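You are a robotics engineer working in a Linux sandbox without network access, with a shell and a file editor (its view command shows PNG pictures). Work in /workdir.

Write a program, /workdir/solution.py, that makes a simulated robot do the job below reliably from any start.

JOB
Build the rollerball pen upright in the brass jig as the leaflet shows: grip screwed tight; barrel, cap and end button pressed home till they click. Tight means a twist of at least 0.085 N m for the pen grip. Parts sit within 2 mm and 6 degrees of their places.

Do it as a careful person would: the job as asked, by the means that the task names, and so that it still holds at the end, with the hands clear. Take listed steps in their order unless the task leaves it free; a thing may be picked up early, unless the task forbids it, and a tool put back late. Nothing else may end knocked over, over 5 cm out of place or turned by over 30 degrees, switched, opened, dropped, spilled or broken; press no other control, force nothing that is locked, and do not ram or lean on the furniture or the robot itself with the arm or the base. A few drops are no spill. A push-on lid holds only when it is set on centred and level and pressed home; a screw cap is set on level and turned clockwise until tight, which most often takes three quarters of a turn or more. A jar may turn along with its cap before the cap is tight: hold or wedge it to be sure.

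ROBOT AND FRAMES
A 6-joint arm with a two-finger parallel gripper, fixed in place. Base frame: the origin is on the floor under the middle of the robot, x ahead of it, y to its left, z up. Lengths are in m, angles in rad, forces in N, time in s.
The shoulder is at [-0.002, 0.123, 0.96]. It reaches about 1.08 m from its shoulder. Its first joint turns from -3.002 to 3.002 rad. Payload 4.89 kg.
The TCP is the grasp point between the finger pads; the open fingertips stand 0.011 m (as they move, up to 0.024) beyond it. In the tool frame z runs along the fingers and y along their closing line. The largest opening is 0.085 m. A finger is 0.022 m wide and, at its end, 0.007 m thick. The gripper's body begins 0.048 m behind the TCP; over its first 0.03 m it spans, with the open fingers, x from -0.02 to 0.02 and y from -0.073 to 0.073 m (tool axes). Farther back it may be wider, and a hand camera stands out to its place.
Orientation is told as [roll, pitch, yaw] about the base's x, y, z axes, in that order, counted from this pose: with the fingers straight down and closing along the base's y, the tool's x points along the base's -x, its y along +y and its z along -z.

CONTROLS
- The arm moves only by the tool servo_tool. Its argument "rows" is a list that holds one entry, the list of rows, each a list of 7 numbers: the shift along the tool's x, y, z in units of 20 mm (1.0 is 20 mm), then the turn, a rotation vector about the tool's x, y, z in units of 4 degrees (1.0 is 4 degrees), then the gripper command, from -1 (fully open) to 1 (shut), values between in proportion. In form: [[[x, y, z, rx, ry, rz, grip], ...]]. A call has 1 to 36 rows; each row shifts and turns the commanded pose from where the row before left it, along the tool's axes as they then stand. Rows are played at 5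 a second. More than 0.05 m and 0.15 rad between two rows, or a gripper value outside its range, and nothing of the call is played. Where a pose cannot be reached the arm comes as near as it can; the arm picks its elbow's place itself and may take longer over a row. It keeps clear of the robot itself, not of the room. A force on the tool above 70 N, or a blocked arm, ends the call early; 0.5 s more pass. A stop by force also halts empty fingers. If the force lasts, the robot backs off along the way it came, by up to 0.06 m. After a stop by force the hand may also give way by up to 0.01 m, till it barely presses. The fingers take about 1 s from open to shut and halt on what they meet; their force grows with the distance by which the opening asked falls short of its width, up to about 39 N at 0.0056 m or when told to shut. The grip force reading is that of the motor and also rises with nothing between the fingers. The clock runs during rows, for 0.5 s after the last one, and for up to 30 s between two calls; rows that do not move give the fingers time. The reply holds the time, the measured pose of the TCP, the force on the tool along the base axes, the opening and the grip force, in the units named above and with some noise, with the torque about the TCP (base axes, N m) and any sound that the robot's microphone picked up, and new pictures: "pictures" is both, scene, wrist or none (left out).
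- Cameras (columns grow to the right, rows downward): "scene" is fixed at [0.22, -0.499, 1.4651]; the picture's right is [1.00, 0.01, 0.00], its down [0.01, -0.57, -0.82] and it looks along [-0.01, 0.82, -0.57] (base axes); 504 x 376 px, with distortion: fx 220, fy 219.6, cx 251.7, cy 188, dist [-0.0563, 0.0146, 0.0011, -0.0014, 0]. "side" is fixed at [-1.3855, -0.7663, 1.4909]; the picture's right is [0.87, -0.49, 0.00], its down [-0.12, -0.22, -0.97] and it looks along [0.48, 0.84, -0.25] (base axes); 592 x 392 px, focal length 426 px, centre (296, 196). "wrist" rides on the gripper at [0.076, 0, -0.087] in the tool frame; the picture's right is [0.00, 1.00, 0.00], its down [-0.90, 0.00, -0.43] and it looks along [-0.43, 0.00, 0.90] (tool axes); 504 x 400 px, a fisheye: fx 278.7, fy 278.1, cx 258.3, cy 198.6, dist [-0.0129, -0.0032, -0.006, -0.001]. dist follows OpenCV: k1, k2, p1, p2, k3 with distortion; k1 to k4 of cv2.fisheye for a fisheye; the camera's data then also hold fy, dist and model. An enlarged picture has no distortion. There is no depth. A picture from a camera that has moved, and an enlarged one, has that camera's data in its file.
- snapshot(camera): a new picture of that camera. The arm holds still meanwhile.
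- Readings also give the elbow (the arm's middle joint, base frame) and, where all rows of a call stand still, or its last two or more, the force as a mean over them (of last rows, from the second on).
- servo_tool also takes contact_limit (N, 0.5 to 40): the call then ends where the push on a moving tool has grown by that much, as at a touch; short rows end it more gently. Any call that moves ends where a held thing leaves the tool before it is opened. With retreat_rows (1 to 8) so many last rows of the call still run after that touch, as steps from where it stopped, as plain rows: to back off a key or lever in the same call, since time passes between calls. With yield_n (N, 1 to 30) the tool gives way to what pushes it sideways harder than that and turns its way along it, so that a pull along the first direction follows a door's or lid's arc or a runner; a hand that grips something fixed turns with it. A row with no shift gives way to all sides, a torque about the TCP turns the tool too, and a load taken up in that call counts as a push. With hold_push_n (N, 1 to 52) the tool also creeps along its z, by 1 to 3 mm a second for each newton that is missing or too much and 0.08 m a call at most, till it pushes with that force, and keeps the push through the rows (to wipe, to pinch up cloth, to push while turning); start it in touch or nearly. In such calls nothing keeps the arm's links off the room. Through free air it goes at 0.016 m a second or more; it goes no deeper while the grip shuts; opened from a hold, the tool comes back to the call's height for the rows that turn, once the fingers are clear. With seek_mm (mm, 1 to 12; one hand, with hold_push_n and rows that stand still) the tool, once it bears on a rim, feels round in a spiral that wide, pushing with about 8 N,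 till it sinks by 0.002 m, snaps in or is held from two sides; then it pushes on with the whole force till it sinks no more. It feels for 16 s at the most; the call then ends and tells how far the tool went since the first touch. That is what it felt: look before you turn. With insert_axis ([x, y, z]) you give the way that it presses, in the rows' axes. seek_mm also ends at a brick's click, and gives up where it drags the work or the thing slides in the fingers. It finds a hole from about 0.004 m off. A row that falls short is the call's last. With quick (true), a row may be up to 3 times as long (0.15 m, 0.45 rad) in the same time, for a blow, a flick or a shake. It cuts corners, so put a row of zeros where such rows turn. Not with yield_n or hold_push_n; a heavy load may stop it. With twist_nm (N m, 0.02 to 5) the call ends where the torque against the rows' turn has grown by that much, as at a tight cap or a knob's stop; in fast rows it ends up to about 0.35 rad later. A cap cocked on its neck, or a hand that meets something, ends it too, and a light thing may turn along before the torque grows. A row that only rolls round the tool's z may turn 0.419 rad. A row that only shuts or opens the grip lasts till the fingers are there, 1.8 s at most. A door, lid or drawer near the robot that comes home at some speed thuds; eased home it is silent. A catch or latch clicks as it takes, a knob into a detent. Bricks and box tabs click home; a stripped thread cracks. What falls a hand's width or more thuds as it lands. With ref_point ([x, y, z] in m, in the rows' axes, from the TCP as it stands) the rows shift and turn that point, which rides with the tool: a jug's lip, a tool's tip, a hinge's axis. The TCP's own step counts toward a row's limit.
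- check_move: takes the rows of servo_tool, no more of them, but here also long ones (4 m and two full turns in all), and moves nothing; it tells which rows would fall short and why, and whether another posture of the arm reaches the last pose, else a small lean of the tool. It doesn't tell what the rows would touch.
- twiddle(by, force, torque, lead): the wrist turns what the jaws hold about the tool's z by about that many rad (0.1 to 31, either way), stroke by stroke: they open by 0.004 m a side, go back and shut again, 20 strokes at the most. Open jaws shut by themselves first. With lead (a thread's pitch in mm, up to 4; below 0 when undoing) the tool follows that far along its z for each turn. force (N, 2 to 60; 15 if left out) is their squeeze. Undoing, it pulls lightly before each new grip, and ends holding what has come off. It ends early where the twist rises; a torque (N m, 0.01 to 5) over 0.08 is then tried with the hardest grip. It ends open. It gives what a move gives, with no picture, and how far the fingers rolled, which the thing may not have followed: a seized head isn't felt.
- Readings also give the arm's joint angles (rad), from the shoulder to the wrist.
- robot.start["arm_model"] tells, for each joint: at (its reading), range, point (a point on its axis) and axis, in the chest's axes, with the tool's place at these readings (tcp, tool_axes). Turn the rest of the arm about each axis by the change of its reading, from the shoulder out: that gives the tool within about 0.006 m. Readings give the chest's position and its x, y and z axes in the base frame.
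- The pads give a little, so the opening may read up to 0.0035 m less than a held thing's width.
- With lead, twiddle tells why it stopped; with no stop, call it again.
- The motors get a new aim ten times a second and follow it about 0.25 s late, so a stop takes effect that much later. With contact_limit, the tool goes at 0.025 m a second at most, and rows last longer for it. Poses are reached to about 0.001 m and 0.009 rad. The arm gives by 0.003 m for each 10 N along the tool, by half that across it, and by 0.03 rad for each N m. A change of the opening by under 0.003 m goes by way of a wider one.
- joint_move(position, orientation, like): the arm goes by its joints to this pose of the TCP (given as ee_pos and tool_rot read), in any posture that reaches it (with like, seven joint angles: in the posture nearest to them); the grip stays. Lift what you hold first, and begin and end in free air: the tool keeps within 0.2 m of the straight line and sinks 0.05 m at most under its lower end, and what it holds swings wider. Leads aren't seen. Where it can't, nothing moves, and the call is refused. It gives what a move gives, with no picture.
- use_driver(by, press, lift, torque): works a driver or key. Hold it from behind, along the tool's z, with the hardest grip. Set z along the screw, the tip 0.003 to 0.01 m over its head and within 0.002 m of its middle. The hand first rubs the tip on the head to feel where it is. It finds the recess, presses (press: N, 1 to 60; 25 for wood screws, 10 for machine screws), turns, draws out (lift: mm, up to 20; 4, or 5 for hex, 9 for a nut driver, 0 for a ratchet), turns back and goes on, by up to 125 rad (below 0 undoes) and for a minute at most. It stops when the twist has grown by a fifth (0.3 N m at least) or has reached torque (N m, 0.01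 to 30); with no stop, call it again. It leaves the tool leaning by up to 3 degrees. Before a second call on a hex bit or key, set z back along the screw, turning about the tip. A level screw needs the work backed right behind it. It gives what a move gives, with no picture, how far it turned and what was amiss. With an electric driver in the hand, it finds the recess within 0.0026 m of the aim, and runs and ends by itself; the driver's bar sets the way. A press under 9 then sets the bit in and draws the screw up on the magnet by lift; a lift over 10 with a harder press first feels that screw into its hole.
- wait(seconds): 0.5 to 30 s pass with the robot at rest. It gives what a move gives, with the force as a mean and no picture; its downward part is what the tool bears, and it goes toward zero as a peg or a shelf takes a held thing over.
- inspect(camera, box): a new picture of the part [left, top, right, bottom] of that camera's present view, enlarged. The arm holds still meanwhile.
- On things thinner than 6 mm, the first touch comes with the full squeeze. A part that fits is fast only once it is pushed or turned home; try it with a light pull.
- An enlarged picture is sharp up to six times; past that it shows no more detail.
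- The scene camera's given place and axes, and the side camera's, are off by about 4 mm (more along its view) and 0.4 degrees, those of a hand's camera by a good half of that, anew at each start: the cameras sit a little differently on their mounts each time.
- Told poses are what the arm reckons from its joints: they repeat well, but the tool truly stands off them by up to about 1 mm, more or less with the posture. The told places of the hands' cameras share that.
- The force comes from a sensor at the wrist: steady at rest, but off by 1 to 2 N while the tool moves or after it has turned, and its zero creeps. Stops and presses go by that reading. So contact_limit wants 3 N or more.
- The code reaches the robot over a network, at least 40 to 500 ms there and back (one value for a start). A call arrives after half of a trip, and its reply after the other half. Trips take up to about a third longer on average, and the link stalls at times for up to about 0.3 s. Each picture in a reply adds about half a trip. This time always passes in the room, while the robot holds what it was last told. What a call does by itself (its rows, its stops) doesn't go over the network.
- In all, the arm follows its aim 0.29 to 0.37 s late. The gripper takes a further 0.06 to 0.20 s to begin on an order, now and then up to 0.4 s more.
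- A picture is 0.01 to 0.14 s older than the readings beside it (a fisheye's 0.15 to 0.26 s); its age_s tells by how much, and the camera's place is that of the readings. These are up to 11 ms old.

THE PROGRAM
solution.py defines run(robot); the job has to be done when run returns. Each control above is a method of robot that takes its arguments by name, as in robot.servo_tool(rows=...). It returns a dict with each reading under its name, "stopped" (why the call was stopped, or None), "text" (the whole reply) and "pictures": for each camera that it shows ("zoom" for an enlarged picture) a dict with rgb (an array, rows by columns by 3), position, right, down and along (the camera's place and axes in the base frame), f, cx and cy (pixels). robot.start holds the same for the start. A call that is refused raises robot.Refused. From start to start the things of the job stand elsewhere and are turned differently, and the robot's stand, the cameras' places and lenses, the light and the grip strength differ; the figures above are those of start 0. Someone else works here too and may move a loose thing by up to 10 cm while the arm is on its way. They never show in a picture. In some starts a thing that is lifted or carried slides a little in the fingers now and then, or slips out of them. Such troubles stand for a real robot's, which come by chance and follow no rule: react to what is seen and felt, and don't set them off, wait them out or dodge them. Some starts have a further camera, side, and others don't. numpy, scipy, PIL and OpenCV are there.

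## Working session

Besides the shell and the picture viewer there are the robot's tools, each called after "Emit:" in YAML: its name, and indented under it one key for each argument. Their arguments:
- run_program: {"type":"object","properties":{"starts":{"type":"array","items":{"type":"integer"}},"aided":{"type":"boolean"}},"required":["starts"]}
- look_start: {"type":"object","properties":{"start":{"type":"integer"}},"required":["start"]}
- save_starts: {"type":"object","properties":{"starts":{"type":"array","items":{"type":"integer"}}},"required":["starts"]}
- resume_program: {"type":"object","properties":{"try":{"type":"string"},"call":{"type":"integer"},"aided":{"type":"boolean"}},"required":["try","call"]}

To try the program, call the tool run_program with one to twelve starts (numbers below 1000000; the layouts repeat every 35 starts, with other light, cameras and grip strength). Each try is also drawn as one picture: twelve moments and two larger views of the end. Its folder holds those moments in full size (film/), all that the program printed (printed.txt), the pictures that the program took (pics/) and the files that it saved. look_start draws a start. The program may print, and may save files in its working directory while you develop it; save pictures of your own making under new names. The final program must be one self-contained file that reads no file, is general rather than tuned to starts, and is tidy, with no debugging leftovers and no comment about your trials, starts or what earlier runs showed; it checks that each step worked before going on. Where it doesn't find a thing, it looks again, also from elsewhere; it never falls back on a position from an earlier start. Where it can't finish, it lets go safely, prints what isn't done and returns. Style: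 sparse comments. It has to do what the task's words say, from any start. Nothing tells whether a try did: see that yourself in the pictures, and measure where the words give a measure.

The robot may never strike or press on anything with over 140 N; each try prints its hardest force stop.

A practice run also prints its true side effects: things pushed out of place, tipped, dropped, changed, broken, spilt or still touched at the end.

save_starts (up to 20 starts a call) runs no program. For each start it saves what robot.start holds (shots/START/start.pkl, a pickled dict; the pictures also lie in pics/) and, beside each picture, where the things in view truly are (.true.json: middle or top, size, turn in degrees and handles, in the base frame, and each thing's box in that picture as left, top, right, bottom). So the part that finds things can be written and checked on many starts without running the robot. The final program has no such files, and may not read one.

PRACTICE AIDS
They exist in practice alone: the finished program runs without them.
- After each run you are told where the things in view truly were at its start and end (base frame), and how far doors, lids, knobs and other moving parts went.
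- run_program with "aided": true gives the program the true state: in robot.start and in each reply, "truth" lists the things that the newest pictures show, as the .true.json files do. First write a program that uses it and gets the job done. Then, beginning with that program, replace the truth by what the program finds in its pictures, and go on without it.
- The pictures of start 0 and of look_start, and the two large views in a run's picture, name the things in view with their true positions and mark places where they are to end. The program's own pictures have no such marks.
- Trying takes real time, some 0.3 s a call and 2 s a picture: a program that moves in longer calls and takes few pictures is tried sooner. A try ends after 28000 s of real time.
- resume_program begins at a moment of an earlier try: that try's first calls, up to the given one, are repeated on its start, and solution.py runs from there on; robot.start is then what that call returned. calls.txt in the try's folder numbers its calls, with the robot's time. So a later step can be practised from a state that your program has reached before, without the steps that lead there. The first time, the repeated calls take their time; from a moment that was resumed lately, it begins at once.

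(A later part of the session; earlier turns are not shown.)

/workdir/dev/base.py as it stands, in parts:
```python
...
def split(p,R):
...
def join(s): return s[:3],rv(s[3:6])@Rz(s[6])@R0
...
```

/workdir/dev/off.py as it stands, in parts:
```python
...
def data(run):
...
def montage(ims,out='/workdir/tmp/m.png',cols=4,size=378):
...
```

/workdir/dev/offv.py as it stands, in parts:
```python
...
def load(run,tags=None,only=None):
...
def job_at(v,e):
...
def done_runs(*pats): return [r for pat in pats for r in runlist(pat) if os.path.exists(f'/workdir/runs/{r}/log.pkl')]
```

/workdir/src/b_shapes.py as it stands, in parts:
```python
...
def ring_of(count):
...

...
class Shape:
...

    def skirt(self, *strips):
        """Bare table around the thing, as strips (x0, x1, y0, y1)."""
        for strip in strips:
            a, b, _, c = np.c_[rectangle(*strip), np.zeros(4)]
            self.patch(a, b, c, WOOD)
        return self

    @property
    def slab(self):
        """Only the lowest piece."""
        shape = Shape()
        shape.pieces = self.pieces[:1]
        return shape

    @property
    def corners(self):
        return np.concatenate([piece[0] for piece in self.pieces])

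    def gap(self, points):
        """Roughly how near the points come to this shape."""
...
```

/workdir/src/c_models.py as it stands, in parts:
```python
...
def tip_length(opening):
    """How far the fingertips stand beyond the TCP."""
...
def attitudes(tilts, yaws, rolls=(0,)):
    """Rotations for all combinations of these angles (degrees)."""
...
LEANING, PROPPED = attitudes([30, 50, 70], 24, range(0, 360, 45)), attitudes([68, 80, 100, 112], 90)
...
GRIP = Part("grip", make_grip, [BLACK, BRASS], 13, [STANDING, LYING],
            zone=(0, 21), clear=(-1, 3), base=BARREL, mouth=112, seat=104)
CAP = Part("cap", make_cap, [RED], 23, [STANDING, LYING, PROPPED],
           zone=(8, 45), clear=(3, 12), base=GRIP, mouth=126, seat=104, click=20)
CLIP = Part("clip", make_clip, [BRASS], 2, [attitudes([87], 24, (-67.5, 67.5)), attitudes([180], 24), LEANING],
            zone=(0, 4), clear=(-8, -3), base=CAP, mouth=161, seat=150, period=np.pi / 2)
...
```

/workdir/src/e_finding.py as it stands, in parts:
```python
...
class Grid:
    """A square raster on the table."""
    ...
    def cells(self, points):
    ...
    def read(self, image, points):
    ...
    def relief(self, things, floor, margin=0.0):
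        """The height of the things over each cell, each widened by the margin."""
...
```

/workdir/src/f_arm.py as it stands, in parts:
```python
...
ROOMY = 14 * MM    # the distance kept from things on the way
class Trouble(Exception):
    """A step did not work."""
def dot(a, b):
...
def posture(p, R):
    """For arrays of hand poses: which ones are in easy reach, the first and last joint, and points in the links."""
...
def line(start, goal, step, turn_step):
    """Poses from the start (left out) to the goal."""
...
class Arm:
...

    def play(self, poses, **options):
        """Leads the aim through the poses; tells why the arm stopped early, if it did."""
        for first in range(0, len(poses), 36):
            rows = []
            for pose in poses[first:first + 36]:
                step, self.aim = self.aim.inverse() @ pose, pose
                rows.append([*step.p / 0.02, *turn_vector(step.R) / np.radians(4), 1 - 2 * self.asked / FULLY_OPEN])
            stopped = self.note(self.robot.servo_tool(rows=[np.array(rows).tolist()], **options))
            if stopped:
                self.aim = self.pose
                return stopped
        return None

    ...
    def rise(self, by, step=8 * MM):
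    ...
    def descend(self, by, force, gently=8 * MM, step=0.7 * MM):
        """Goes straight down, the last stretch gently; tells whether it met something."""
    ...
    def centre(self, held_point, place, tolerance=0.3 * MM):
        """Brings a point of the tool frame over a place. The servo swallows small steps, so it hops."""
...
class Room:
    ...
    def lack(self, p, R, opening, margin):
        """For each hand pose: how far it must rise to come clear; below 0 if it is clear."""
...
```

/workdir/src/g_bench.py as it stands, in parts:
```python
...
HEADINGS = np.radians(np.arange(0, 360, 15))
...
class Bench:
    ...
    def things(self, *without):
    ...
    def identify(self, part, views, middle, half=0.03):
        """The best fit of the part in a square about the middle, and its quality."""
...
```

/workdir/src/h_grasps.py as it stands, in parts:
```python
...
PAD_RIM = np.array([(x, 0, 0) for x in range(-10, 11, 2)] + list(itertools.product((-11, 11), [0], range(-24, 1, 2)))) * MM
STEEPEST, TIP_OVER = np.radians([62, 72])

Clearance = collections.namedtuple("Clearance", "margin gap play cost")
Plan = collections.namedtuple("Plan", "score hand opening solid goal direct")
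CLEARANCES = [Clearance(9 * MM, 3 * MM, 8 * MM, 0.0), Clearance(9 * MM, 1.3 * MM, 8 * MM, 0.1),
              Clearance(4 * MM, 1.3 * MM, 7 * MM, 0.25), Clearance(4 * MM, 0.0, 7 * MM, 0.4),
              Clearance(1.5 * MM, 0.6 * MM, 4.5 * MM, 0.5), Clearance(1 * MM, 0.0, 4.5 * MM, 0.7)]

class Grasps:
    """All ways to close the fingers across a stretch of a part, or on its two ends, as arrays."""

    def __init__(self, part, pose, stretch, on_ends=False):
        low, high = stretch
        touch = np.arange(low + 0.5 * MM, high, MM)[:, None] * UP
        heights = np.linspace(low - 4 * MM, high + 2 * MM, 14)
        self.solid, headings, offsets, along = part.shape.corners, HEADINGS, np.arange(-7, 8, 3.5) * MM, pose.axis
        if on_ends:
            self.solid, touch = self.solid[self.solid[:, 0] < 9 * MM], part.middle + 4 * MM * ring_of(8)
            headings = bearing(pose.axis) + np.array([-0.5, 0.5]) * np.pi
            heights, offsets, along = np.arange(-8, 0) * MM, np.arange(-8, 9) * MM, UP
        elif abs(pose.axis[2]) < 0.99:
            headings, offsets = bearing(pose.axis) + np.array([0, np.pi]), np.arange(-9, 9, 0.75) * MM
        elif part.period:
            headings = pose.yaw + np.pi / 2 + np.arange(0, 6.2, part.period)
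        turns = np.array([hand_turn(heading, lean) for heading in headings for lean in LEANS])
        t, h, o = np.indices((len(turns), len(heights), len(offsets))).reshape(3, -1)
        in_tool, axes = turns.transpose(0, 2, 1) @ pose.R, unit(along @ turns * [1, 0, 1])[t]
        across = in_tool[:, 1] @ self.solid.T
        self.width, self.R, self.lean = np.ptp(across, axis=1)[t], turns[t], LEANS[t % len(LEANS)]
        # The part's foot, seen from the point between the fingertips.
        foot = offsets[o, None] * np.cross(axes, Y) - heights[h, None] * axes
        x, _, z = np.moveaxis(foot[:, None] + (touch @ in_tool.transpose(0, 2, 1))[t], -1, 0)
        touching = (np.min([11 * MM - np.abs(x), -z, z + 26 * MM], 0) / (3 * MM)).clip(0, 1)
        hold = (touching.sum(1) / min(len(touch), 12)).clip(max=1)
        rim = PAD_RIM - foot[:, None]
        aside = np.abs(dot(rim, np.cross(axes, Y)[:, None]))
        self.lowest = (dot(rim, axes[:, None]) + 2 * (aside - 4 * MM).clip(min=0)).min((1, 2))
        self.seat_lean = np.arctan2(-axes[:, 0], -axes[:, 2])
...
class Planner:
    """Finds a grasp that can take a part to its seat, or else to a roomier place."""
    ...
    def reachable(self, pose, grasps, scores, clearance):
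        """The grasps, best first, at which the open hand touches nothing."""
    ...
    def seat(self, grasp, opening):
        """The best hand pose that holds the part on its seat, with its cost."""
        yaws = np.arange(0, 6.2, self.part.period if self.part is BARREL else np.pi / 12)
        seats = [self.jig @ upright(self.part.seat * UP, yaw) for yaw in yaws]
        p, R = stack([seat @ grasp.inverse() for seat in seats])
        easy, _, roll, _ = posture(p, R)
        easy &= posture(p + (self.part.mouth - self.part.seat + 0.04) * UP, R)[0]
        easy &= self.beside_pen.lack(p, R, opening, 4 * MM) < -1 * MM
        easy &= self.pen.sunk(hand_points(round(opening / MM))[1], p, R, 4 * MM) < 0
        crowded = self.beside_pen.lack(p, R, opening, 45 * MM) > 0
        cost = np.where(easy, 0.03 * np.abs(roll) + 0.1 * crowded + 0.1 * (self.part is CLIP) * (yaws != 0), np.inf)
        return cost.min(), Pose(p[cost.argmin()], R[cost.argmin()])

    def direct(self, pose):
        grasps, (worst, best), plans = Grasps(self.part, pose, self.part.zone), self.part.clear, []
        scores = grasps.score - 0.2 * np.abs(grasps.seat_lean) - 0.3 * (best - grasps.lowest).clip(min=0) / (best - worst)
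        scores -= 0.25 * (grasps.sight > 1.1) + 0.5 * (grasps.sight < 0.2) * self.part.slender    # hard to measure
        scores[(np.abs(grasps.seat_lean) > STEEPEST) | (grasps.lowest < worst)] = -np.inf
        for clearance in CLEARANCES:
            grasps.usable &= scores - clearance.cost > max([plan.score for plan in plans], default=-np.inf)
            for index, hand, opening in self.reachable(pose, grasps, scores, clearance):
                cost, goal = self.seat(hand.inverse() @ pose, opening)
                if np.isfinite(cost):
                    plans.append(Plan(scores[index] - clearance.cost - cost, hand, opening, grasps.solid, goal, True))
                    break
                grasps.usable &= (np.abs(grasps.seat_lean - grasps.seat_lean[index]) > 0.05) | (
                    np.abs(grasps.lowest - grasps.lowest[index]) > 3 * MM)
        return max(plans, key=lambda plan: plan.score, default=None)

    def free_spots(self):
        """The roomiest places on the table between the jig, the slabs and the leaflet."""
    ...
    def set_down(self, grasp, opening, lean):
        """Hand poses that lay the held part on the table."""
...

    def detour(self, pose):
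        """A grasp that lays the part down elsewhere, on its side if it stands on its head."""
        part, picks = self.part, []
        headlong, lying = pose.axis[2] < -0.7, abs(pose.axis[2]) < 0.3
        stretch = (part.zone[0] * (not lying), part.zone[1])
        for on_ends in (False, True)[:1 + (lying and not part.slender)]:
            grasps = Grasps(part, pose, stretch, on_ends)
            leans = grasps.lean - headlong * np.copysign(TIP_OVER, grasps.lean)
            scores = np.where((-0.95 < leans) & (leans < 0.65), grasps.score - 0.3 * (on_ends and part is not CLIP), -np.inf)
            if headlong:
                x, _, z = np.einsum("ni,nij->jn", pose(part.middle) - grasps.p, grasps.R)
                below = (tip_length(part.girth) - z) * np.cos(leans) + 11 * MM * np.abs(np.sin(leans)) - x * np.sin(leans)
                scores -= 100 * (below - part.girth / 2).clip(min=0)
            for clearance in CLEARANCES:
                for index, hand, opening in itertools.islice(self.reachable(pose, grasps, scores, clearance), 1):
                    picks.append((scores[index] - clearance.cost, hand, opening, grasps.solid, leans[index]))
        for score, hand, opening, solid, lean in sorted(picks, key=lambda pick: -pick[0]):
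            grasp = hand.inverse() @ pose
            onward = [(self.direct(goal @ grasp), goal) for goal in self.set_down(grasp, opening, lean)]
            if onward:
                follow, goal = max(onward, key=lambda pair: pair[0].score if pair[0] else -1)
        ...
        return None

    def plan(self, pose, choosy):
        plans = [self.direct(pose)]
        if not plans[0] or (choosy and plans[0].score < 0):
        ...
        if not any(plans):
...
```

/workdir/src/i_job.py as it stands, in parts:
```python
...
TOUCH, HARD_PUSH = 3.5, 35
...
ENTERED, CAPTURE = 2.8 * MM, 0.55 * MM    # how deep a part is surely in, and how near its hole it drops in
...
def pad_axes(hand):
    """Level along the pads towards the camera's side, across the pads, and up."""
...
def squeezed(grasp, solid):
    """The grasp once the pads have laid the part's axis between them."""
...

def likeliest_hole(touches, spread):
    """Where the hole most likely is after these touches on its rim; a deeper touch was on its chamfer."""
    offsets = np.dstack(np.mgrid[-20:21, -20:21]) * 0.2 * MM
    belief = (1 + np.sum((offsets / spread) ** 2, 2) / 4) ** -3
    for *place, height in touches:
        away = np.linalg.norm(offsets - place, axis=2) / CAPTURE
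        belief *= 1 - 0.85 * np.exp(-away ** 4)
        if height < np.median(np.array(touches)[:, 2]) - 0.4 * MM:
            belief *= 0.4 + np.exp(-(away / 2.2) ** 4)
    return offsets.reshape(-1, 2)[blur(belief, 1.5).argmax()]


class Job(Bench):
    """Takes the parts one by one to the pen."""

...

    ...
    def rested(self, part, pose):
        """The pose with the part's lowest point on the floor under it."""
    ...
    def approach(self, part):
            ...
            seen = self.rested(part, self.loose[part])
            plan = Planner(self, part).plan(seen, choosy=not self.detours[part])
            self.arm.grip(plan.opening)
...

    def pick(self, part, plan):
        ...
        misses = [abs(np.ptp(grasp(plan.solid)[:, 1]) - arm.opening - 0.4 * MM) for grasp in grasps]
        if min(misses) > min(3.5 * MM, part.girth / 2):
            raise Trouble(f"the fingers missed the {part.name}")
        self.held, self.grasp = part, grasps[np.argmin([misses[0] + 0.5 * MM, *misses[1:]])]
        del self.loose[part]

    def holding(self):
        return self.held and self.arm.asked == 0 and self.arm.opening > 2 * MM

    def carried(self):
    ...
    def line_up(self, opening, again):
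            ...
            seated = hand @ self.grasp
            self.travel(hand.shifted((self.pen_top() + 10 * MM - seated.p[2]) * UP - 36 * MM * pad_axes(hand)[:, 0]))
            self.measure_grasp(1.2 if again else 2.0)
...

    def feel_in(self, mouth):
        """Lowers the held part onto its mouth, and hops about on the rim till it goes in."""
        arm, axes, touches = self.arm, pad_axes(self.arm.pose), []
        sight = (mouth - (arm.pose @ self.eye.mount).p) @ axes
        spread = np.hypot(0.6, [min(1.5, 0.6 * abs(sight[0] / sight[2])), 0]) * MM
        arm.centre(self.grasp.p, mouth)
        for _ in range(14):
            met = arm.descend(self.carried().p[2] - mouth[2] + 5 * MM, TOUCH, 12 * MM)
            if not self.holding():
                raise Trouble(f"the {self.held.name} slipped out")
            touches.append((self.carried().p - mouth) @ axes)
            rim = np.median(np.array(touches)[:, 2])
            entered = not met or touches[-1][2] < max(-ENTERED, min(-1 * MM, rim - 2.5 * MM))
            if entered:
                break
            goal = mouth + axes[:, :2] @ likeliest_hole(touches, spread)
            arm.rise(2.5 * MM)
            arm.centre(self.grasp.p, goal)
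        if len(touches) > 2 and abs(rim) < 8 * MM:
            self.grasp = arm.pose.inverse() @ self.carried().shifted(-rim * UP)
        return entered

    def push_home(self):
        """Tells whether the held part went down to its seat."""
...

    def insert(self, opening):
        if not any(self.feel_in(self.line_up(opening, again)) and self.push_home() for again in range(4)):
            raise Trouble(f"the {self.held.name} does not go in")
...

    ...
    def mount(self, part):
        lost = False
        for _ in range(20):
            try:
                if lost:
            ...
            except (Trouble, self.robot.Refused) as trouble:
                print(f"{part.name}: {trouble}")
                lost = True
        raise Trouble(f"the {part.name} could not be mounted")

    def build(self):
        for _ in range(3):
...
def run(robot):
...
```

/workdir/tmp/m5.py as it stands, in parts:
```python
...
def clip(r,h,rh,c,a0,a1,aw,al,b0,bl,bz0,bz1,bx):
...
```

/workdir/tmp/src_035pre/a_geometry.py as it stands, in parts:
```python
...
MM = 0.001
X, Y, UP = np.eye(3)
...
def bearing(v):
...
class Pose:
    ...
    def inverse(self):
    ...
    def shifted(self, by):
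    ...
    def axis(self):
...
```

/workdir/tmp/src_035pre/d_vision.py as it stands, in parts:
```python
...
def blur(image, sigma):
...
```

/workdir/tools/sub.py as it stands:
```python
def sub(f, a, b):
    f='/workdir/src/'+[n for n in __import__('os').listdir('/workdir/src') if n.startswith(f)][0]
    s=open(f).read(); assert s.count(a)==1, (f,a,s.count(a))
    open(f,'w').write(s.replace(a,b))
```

```bash
cd /workdir; export OMP_NUM_THREADS=1 OPENBLAS_NUM_THREADS=1; cp -r src tmp/src_035; python3 - <<'EOF'
exec(open('/workdir/tools/sub.py').read())
# hole search
s=open('src/i_job.py').read()
a=s.index('def likeliest_hole'); b=s.index('class Job(Bench)')
sub('i',s[a:b],'''def likeliest_hole(touches, spread):
    """Where the hole most likely is after these touches on its rim; on a chamfer, deeper means nearer."""
    offsets = np.dstack(np.mgrid[-20:21, -20:21]) * 0.2 * MM
    away = np.linalg.norm(offsets[:, :, None] - touches[:, :2], axis=3)
    belief = (1 + np.sum((offsets / spread) ** 2, 2) / 4) ** -3 * np.prod(1 - 0.85 * np.exp(-(away / CAPTURE) ** 4), 2)
    rims = [touches[:, 2] - 0.9 * away.clip(max=chamfer) for chamfer in (0, 1.3 * MM, 2.8 * MM)]
    belief *= sum(np.prod(1 + ((rim - rim.mean(2, keepdims=True)) / (0.6 * MM)) ** 2, 2) ** -2 for rim in rims)
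    return offsets.reshape(-1, 2)[blur(belief / belief.max(), 1.5).argmax()]


''')
a=s.index('    def feel_in'); b=s.index('    def push_home')
sub('i',s[a:b],'''    def feel_in(self, mouth):
        """Lowers the held part onto its mouth, and hops about on the rim till it goes in."""
        part, arm, axes, touches = self.held, self.arm, pad_axes(self.arm.pose), np.zeros((0, 3))
        sight = (mouth - (arm.pose @ self.eye.mount).p) @ axes
        spread = np.hypot(0.6, [min(1.5, 0.6 * abs(sight[0] / sight[2])), 0]) * MM
        deep, goal, rim = 1.2 * MM if part is GRIP else ENTERED, mouth, 0.0
        for _ in range(12):
            arm.centre(self.grasp.p, goal)
            met = arm.descend(self.carried().p[2] - mouth[2] + 5 * MM, max(TOUCH, 0.3 * part.click), 12 * MM)
            if not self.holding():
                raise Trouble(f"the {part.name} slipped out")
            touch = (self.carried().p - mouth) @ axes
            entered = not met or touch[2] < max(-deep, min(1.8 * MM - deep, rim - 1 * MM - 0.6 * deep))
            if entered or touch[2] > 9 * MM:
                break
            touches = np.r_[touches, [touch]]
            goal, rim = mouth + axes[:, :2] @ likeliest_hole(touches, spread), np.percentile(touches[:, 2], 75)
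            arm.rise(2.5 * MM)
        if len(touches) > 1:
            self.grasp = arm.pose.inverse() @ self.carried().shifted(-rim * UP)
        return entered

''')
sub('c','mouth=112, seat=104','mouth=110, seat=104')
sub('i','for again in range(4)','for again in range(3)')
sub('i',"- 36 * MM * pad_axes(hand)[:, 0]","- STAND_OFF * pad_axes(hand)[:, 0]")
sub('i','choosy=not self.detours[part]','choosy=self.detours[part] < 4')
sub('h','''STEEPEST, TIP_OVER = np.radians([62, 72])
''','''STEEPEST, TIP_OVER = np.radians([62, 72])
STAND_OFF = 36 * MM    # from the pen, while the camera measures both it and the held part
''')
sub('h','''        easy &= posture(p + (self.part.mouth - self.part.seat + 0.04) * UP, R)[0]
''','''        above = p + (self.part.mouth - self.part.seat + 0.04) * UP
        easy &= posture(above, R)[0]
        easy &= self.beside_pen.lack(above - 1.5 * STAND_OFF * np.cross(UP, R[..., 1]), R, opening, ROOMY) < 0
''')
sub('c','[attitudes([87], 24, (-67.5, 67.5)), attitudes([180], 24), LEANING]','[attitudes([88], 24, (-67.5, 0, 67.5)), attitudes([180], 24), LEANING]')
s=open('src/h_grasps.py').read()
a=s.index('class Grasps'); b=s.index('        turns = np.array([hand_turn')
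sub('h',s[a:b],'''class Grasps:
    """All ways to close the fingers on a part, as arrays: across its zone, its body or its arm, or on its ends."""

    def __init__(self, part, pose, way):
        lying = abs(pose.axis[2]) < 0.3
        low, high = part.zone[0] * (way == "zone" or not lying), part.zone[1]
        touch = np.arange(low + 0.5 * MM, high, MM)[:, None] * UP
        heights = np.linspace(low - 4 * MM, high + 2 * MM, 14)
        self.solid, headings, offsets, along = part.shape.corners, HEADINGS, np.arange(-7, 8, 3.5) * MM, pose.axis
        if way == "ends":
            self.solid, touch = self.solid[self.solid[:, 0] < 9 * MM], part.middle + 4 * MM * ring_of(8)
            headings = bearing(pose.axis) + np.array([-0.5, 0.5]) * np.pi
            heights, offsets, along = np.arange(-8, 0) * MM, np.arange(-8, 9) * MM, UP
        elif way == "arm":
            self.solid = self.solid[self.solid[:, 0] > 9 * MM]
            touch, headings = np.linspace(self.solid[0], self.solid[-1], 36), bearing(pose.axis) + np.array([0, np.pi])
            heights, offsets = np.arange(-30, 16, 3) * MM, np.arange(-20, 20) * MM
        elif abs(pose.axis[2]) < 0.99:
            headings, offsets = bearing(pose.axis) + np.array([0, np.pi]), np.arange(-9, 9, 0.75) * MM
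        elif part.period:
            headings = pose.yaw + np.pi / 2 + np.arange(0, 6.2, part.period)
''')
sub('h','''    def direct(self, pose):
        grasps, (worst, best), plans = Grasps(self.part, pose, self.part.zone), self.part.clear, []
''','''    def direct(self, pose, choosy=True):
        grasps, (worst, best), plans = Grasps(self.part, pose, "zone"), self.part.clear, []
        if choosy and self.part is CLIP:
            grasps.usable &= grasps.width < CLIP.girth + 0.7 * MM    # a pad on the arm would twist the clip
''')
a=s.index('    def detour'); b=s.index('        for score, hand, opening, solid, lean in sorted')
sub('h',s[a:b],'''    def ways_aside(self, pose):
        """Sets of grasps, each with the leans at which to lay the part down again, and a cost."""
        grasps, lying = Grasps(self.part, pose, "body"), abs(pose.axis[2]) < 0.3
        yield grasps, grasps.lean - (pose.axis[2] < -0.7) * np.copysign(TIP_OVER, grasps.lean), 0.2 * (self.part is CLIP)
        if lying and not self.part.slender:
            grasps = Grasps(self.part, pose, "ends")
            yield grasps, grasps.lean, 0.3 * (self.part is not CLIP)
            if self.part is CLIP:
                arm_x, _, arm_z = (pose.R[:, 0] @ grasps.R).T
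                yield grasps, np.arctan2(arm_x, arm_z), -0.6
        if self.part is CLIP and abs(pose.axis[2]) < 0.9:
            grasps = Grasps(self.part, pose, "arm")
            yield grasps, grasps.lean, 0.8

    def detour(self, pose):
        """A grasp that lays the part down elsewhere: on its side if it stood on its head, the clip on its arm."""
        picks = []
        for grasps, leans, cost in self.ways_aside(pose):
            down = np.sin(leans)[:, None] * grasps.R[..., 0] + np.cos(leans)[:, None] * grasps.R[..., 2]
            pads = dot(grasps.p, down)[:, 0] + tip_length(grasps.width) * np.cos(leans) + 11 * MM * np.abs(np.sin(leans))
            fall = pads + 1.5 * MM - (down @ pose(self.part.shape.corners).T).max(1)
            scores = grasps.score - cost - 150 * fall.clip(min=0) * (leans != grasps.lean)
            scores[(leans < -0.95) | (leans > 0.65)] = -np.inf
            for clearance in CLEARANCES:
                for index, hand, opening in itertools.islice(self.reachable(pose, grasps, scores, clearance), 1):
                    picks.append((scores[index] - clearance.cost, hand, opening, grasps.solid, leans[index]))
''')
sub('h','plans = [self.direct(pose)]','plans = [self.direct(pose, choosy)]')
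sub('i','''        if min(misses) > min(3.5 * MM, part.girth / 2):''','''        if not self.gripping() or (plan.direct and min(misses) > min(3.5 * MM, part.girth / 2)):''')
sub('i','''    def holding(self):
        return self.held and self.arm.asked == 0 and self.arm.opening > 2 * MM
''','')
s=open('src/i_job.py').read().replace('self.gripping()','arm.holding').replace('self.holding()','arm.holding').replace('        del self.loose[part]\n\n\n','        del self.loose[part]\n\n').replace('        if arm.holding:\n            opening','        if self.held and arm.holding:\n            opening')
open('src/i_job.py','w').write(s)
sub('f','''    def play(self, poses, **options):''','''    @property
    def holding(self):
        return self.asked == 0 and self.opening > 2 * MM

    def play(self, poses, **options):''')
sub('i','''        lost = False
        for _ in range(20):
            try:''','''        lost, troubles = False, 0
        for _ in range(24):
            try:''')
sub('i','''                print(f"{part.name}: {trouble}")
                lost = True
''','''                print(f"{part.name}: {trouble}")
                lost, troubles = True, troubles + 1
                if troubles > 7:
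                    break
''')
EOF
python3 - <<'EOF'
exec(open('/workdir/dev/off.py').read())
print(CLIP.shape.corners[CLIP.shape.corners[:,0]>9*MM]*1e3)
rng=np.random.default_rng(0)
for ch,cap in ((0,.45),(1.2,.45),(2.6,.35)):
    n=[]
    for k in range(150):
        c=rng.normal(size=2)*[1.1,.6]*MM; T=np.zeros((0,3)); g=np.zeros(2)
        for i in range(13):
            p=g+rng.normal(size=2)*0.2*MM; d=np.linalg.norm(p-c)
            if d<cap*MM: break
            T=np.r_[T,[[*p,min(d,ch*MM)*rng.uniform(.7,1.1)+rng.normal()*.2*MM]]]; g=likeliest_hole(T,np.array([1.1,.6])*MM)
        n.append(i)
    print(ch,np.mean(n),np.mean(np.array(n)>=12))
EOF
cat > tmp/p7.py <<'EOF'
# planner for the clip at its turn in logged runs, following the detours
exec(open('/workdir/dev/off.py').read()); exec(open('/workdir/dev/offv.py').read())
ln=lambda h:round(np.degrees(np.arcsin(-h.R[2,0])))
def chain(j,pose):
    out=''
    for k in range(4):
        t=time.time(); j.loose[CLIP]=pose; roll=np.degrees(np.arctan2(pose.R[2,1],-pose.R[2,0]))
        out+=f" [tilt {np.degrees(np.arccos(pose.axis[2].clip(-1,1))):.0f} roll {roll:.0f}]"
        try: pl=Planner(j,CLIP).plan(pose,True)
        except Trouble: return out+' FAIL'
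        g=pl.hand.inverse()@pose
        out+=f" {'direct' if pl.direct else 'D'} {pl.score:.2f} {ln(pl.hand)}>{ln(pl.goal)} w{np.ptp(g(pl.solid)[:,1])*1e3:.0f} ({time.time()-t:.1f}s)"
        if pl.direct: break
        pose=pl.goal@squeezed(g,pl.solid); out+=f" fall {(pose(CLIP.shape.corners)[:,2].min()-j.jig.p[2])*1e3:.1f}"; pose=j.rested(CLIP,pose)
    return out
def job(run):
    D=data(run); V,_=load(run,only=[0]); ev={n:s for n,c,s in D['events']}
    if 'clip' not in ev: return run
    j=job_at(V[0],ev['clip']); out=f"{run[4:]} L{int(run.split('start')[1])%35}"+chain(j,j.rested(CLIP,j.loose[CLIP]))
    if run=='035_start157':
        V,D=load(run,only=[84,85]); j=job_at(V[0],D['log'][84]); out+='\nhung'+chain(j,j.rested(CLIP,j.identify(CLIP,V,np.array([.5,.228,.908]))[0]))
    return out
with Pool(2) as P: print('\n'.join(P.map(job,done_runs(*sys.argv[1].split(',')))))
EOF
python3 tmp/p7.py '027*,028*,030*,035*'
```

```text
[[  9.8   -2.45 -34.  ]
 [ 10.9   -2.45 -34.  ]
 [ 10.9    2.45 -34.  ]
 [  9.8    2.45 -34.  ]
 [  9.8   -2.45   3.5 ]
 [ 10.9   -2.45   3.5 ]
 [ 10.9    2.45   3.5 ]
 [  9.8    2.45   3.5 ]]
0 6.026666666666666 0.3
1.2 4.733333333333333 0.11333333333333333
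2.6 5.033333333333333 0.04666666666666667
start1 L1 [tilt 36 roll -158] direct 0.68 -27>9 w17 (0.1s)
start22 L22 [tilt 87 roll -67] D -1.25 0>0 w5 (1.0s) fall 0.1 [tilt 90 roll -67] D 0.00 18>-49 w4 (1.8s) fall 4.1 [tilt 90 roll 0] direct 0.25 36>-54 w17 (0.1s)
027_start24
start30 L30 [tilt 88 roll -69] D 0.14 18>-51 w4 (1.4s) fall 4.4 [tilt 90 roll 0] direct 0.39 36>-54 w17 (0.1s)
027_start32
start7 L7 [tilt 86 roll 67] D 0.17 18>-49 w5 (1.9s) fall 1.0 [tilt 90 roll -0] direct 0.18 36>-54 w17 (0.1s)
start140 L0 [tilt 87 roll 64] D -1.25 18>18 w20 (2.8s) fall -0.0 [tilt 87 roll 64] D -0.03 18>-46 w5 (1.4s) fall 0.9 [tilt 90 roll -0] direct 0.15 -54>36 w17 (0.1s)
start142 L2 [tilt 47 roll -98] D -1.25 0>0 w20 (0.8s) fall 0.0 [tilt 47 roll -98] D -1.25 0>0 w20 (0.9s) fall 0.0 [tilt 47 roll -98] D -1.25 0>0 w20 (0.9s) fall 0.0 [tilt 47 roll -98] D -1.25 0>0 w20 (0.9s) fall 0.0
start145 L5 [tilt 86 roll 69] D 0.15 18>-51 w5 (2.0s) fall 2.6 [tilt 90 roll -0] direct 0.05 45>-45 w17 (0.1s)
start152 L12 [tilt 86 roll 71] D 0.20 18>-53 w5 (1.4s) fall 5.5 [tilt 90 roll -0] direct 0.44 36>-54 w17 (0.1s)
start154 L14 [tilt 89 roll 55] D -0.06 18>-37 w4 (2.0s) fall 0.5 [tilt 90 roll -0] direct 0.18 -54>36 w17 (0.1s)
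start160 L20 [tilt 88 roll 71] D 0.16 18>-53 w5 (1.5s) fall 4.7 [tilt 90 roll -0] direct 0.41 36>-54 w17 (0.1s)
028_start164
start172 L32 [tilt 89 roll 58] D -0.05 9>-49 w4 (1.1s) fall 0.4 [tilt 90 roll -0] direct 0.19 -54>36 w17 (0.1s)
start144 L4 [tilt 87 roll 66] D -0.01 18>-48 w5 (0.9s) fall 0.8 [tilt 90 roll -0] direct 0.20 -54>36 w17 (0.1s)
030_start146
start148 L8 [tilt 91 roll 54] D -0.32 0>-54 w4 (0.7s) fall 0.0 [tilt 90 roll -0] direct -0.04 36>-54 w17 (3.7s)
start149 L9 [tilt 87 roll 67] D -1.25 0>0 w5 (1.4s) fall 0.1 [tilt 90 roll 67] D -1.25 0>0 w4 (1.5s) fall 0.0 [tilt 90 roll 67] D -1.25 0>0 w4 (1.4s) fall 0.0 [tilt 90 roll 67] D -1.25 0>0 w4 (1.4s) fall 0.0
start152 L12 [tilt 86 roll 70] D 0.20 18>-52 w5 (2.0s) fall 3.8 [tilt 90 roll -0] direct 0.14 -54>36 w17 (0.1s)
start164 L24 [tilt 86 roll 70] D -1.25 0>0 w5 (1.7s) fall 0.1 [tilt 90 roll 70] D -1.25 0>0 w4 (1.6s) fall 0.0 [tilt 90 roll 70] D -1.25 0>0 w4 (1.6s) fall 0.0 [tilt 90 roll 70] D -1.25 0>0 w4 (1.6s) fall 0.0
start166 L26 [tilt 87 roll 69] D -1.25 9>9 w20 (1.2s) fall 0.0 [tilt 87 roll 69] D -0.08 18>-51 w5 (1.3s) fall 0.6 [tilt 90 roll -0] direct 0.16 -54>36 w17 (0.1s)
start167 L27 [tilt 64 roll -87] FAIL
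start144 L4 [tilt 87 roll 66] D -0.01 18>-48 w5 (0.9s) fall 0.8 [tilt 90 roll -0] direct 0.20 -54>36 w17 (0.1s)
start146 L6 [tilt 88 roll 66] D -1.25 18>-48 w4 (0.9s) fall 5.1 [tilt 90 roll -0] D -0.10 0>0 w4 (3.3s) fall -0.0 [tilt 90 roll 0] direct 0.15 -54>36 w17 (0.1s)
start150 L10 [tilt 86 roll 66] D 0.18 18>-48 w5 (2.0s) fall 5.5 [tilt 90 roll -0] direct 0.19 -36>54 w17 (0.1s)
start151 L11 [tilt 86 roll 55] D 0.10 18>-37 w5 (3.9s) fall 1.3 [tilt 90 roll -0] direct 0.12 36>-54 w17 (0.1s)
start153 L13 [tilt 86 roll 65] D -1.25 18>-47 w5 (0.8s) fall 3.8 [tilt 90 roll -0] D -0.16 0>0 w4 (3.8s) fall 0.0 [tilt 90 roll -0] direct 0.09 36>-54 w17 (0.1s)
035_start155
start156 L16 [tilt 87 roll 68] D -0.05 18>-50 w5 (2.0s) fall 0.6 [tilt 90 roll -0] direct 0.05 36>-54 w17 (0.1s)
start157 L17 [tilt 87 roll 67] D -1.25 0>0 w5 (1.5s) fall 0.1 [tilt 90 roll 67] D -0.04 18>-49 w4 (1.9s) fall 0.0 [tilt 90 roll 0] direct 0.21 -54>36 w17 (0.1s)
hung [tilt 96 roll 156] FAIL
```

```bash
cd /workdir; export OMP_NUM_THREADS=1 OPENBLAS_NUM_THREADS=1; cat > tmp/p8.py <<'EOF'
exec(open('/workdir/dev/off.py').read()); exec(open('/workdir/dev/offv.py').read())
ln=lambda h:round(np.degrees(np.arcsin(-h.R[2,0])))
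ims=[]
for run in ('030_start149','030_start164','035_start153','028_start152'):
    D=data(run); V,_=load(run,only=[0]); ev={n:s for n,c,s in D['events']}
    j=job_at(V[0],ev['clip']); pose=j.rested(CLIP,j.loose[CLIP]); P=Planner(j,CLIP); pl=P.plan(pose,True)
    pose2=j.rested(CLIP,pl.goal@squeezed(pl.hand.inverse()@pose,pl.solid))
    g=Grid(j.jig.p,0.4,2*MM); im=np.dstack([(g.relief(j.things(CLIP),0.9)-0.9).clip(0,.05)*4000]*3).astype(np.uint8).copy()
    for s in P.free_spots(): cv2.circle(im,tuple(map(int,g.cells(s))),4,(255,0,0),-1)
    for q,c in ((pose,(0,255,0)),(pose2,(255,255,0))): cv2.line(im,tuple(map(int,g.cells(q.p))),tuple(map(int,g.cells(q(-0.034*UP)))),c,2)
    ims.append(im[::-1])
    for grasps,leans,cost in P.ways_aside(pose2):
        if cost==-0.6:
            ok=(leans>-.95)&(leans<.65); print(run,'ok',ok.sum(),'usable',(ok&grasps.usable).sum(), sorted(set(np.degrees(grasps.lean[ok&grasps.usable]).round())), sorted(set(np.degrees(grasps.lean[ok]).round())))
            sc=np.where(ok,grasps.score,-np.inf)
            for cl in CLEARANCES:
                for i,h,o in itertools.islice(P.reachable(pose2,grasps,sc,cl),1): print('   ',cl.cost,round(sc[i],2),ln(h),np.degrees(leans[i]).round(),len(list(P.set_down(h.inverse()@pose2,o,leans[i]))))
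montage(ims,cols=4,size=400)
EOF
python3 tmp/p8.py
```

```text
030_start149 ok 1088 usable 856 [np.float64(-54.0), np.float64(-45.0), np.float64(-36.0), np.float64(18.0), np.float64(27.0), np.float64(36.0), np.float64(45.0), np.float64(54.0)] [np.float64(-54.0), np.float64(-45.0), np.float64(-36.0), np.float64(18.0), np.float64(27.0), np.float64(36.0), np.float64(45.0), np.float64(54.0)]
030_start164 ok 1088 usable 762 [np.float64(-45.0), np.float64(-36.0), np.float64(18.0), np.float64(27.0), np.float64(36.0), np.float64(45.0), np.float64(54.0)] [np.float64(-54.0), np.float64(-45.0), np.float64(-36.0), np.float64(18.0), np.float64(27.0), np.float64(36.0), np.float64(45.0), np.float64(54.0)]
    0.5 0.58 18 -52.0 0
    0.7 0.62 18 -52.0 0
035_start153 ok 2992 usable 2196 [np.float64(-54.0), np.float64(-45.0), np.float64(-36.0), np.float64(-27.0), np.float64(-18.0), np.float64(-9.0), np.float64(0.0), np.float64(9.0), np.float64(18.0), np.float64(27.0), np.float64(36.0)] [np.float64(-54.0), np.float64(-45.0), np.float64(-36.0), np.float64(-27.0), np.float64(-18.0), np.float64(-9.0), np.float64(0.0), np.float64(9.0), np.float64(18.0), np.float64(27.0), np.float64(36.0)]
    0.0 0.93 0 -0.0 44
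    0.1 0.93 0 -0.0 44
    0.25 0.93 0 -0.0 44
    0.4 0.93 0 -0.0 44
    0.5 0.93 0 -0.0 44
    0.7 0.93 0 -0.0 44
028_start152 ok 2992 usable 2608 [np.float64(-54.0), np.float64(-45.0), np.float64(-36.0), np.float64(-27.0), np.float64(-18.0), np.float64(-9.0), np.float64(0.0), np.float64(9.0), np.float64(18.0), np.float64(27.0), np.float64(36.0)] [np.float64(-54.0), np.float64(-45.0), np.float64(-36.0), np.float64(-27.0), np.float64(-18.0), np.float64(-9.0), np.float64(0.0), np.float64(9.0), np.float64(18.0), np.float64(27.0), np.float64(36.0)]
    0.0 0.95 0 -0.0 20
    0.1 0.95 0 -0.0 20
    0.25 0.95 0 -0.0 20
    0.4 0.95 0 -0.0 20
    0.5 0.95 0 -0.0 20
    0.7 0.95 0 -0.0 20
```

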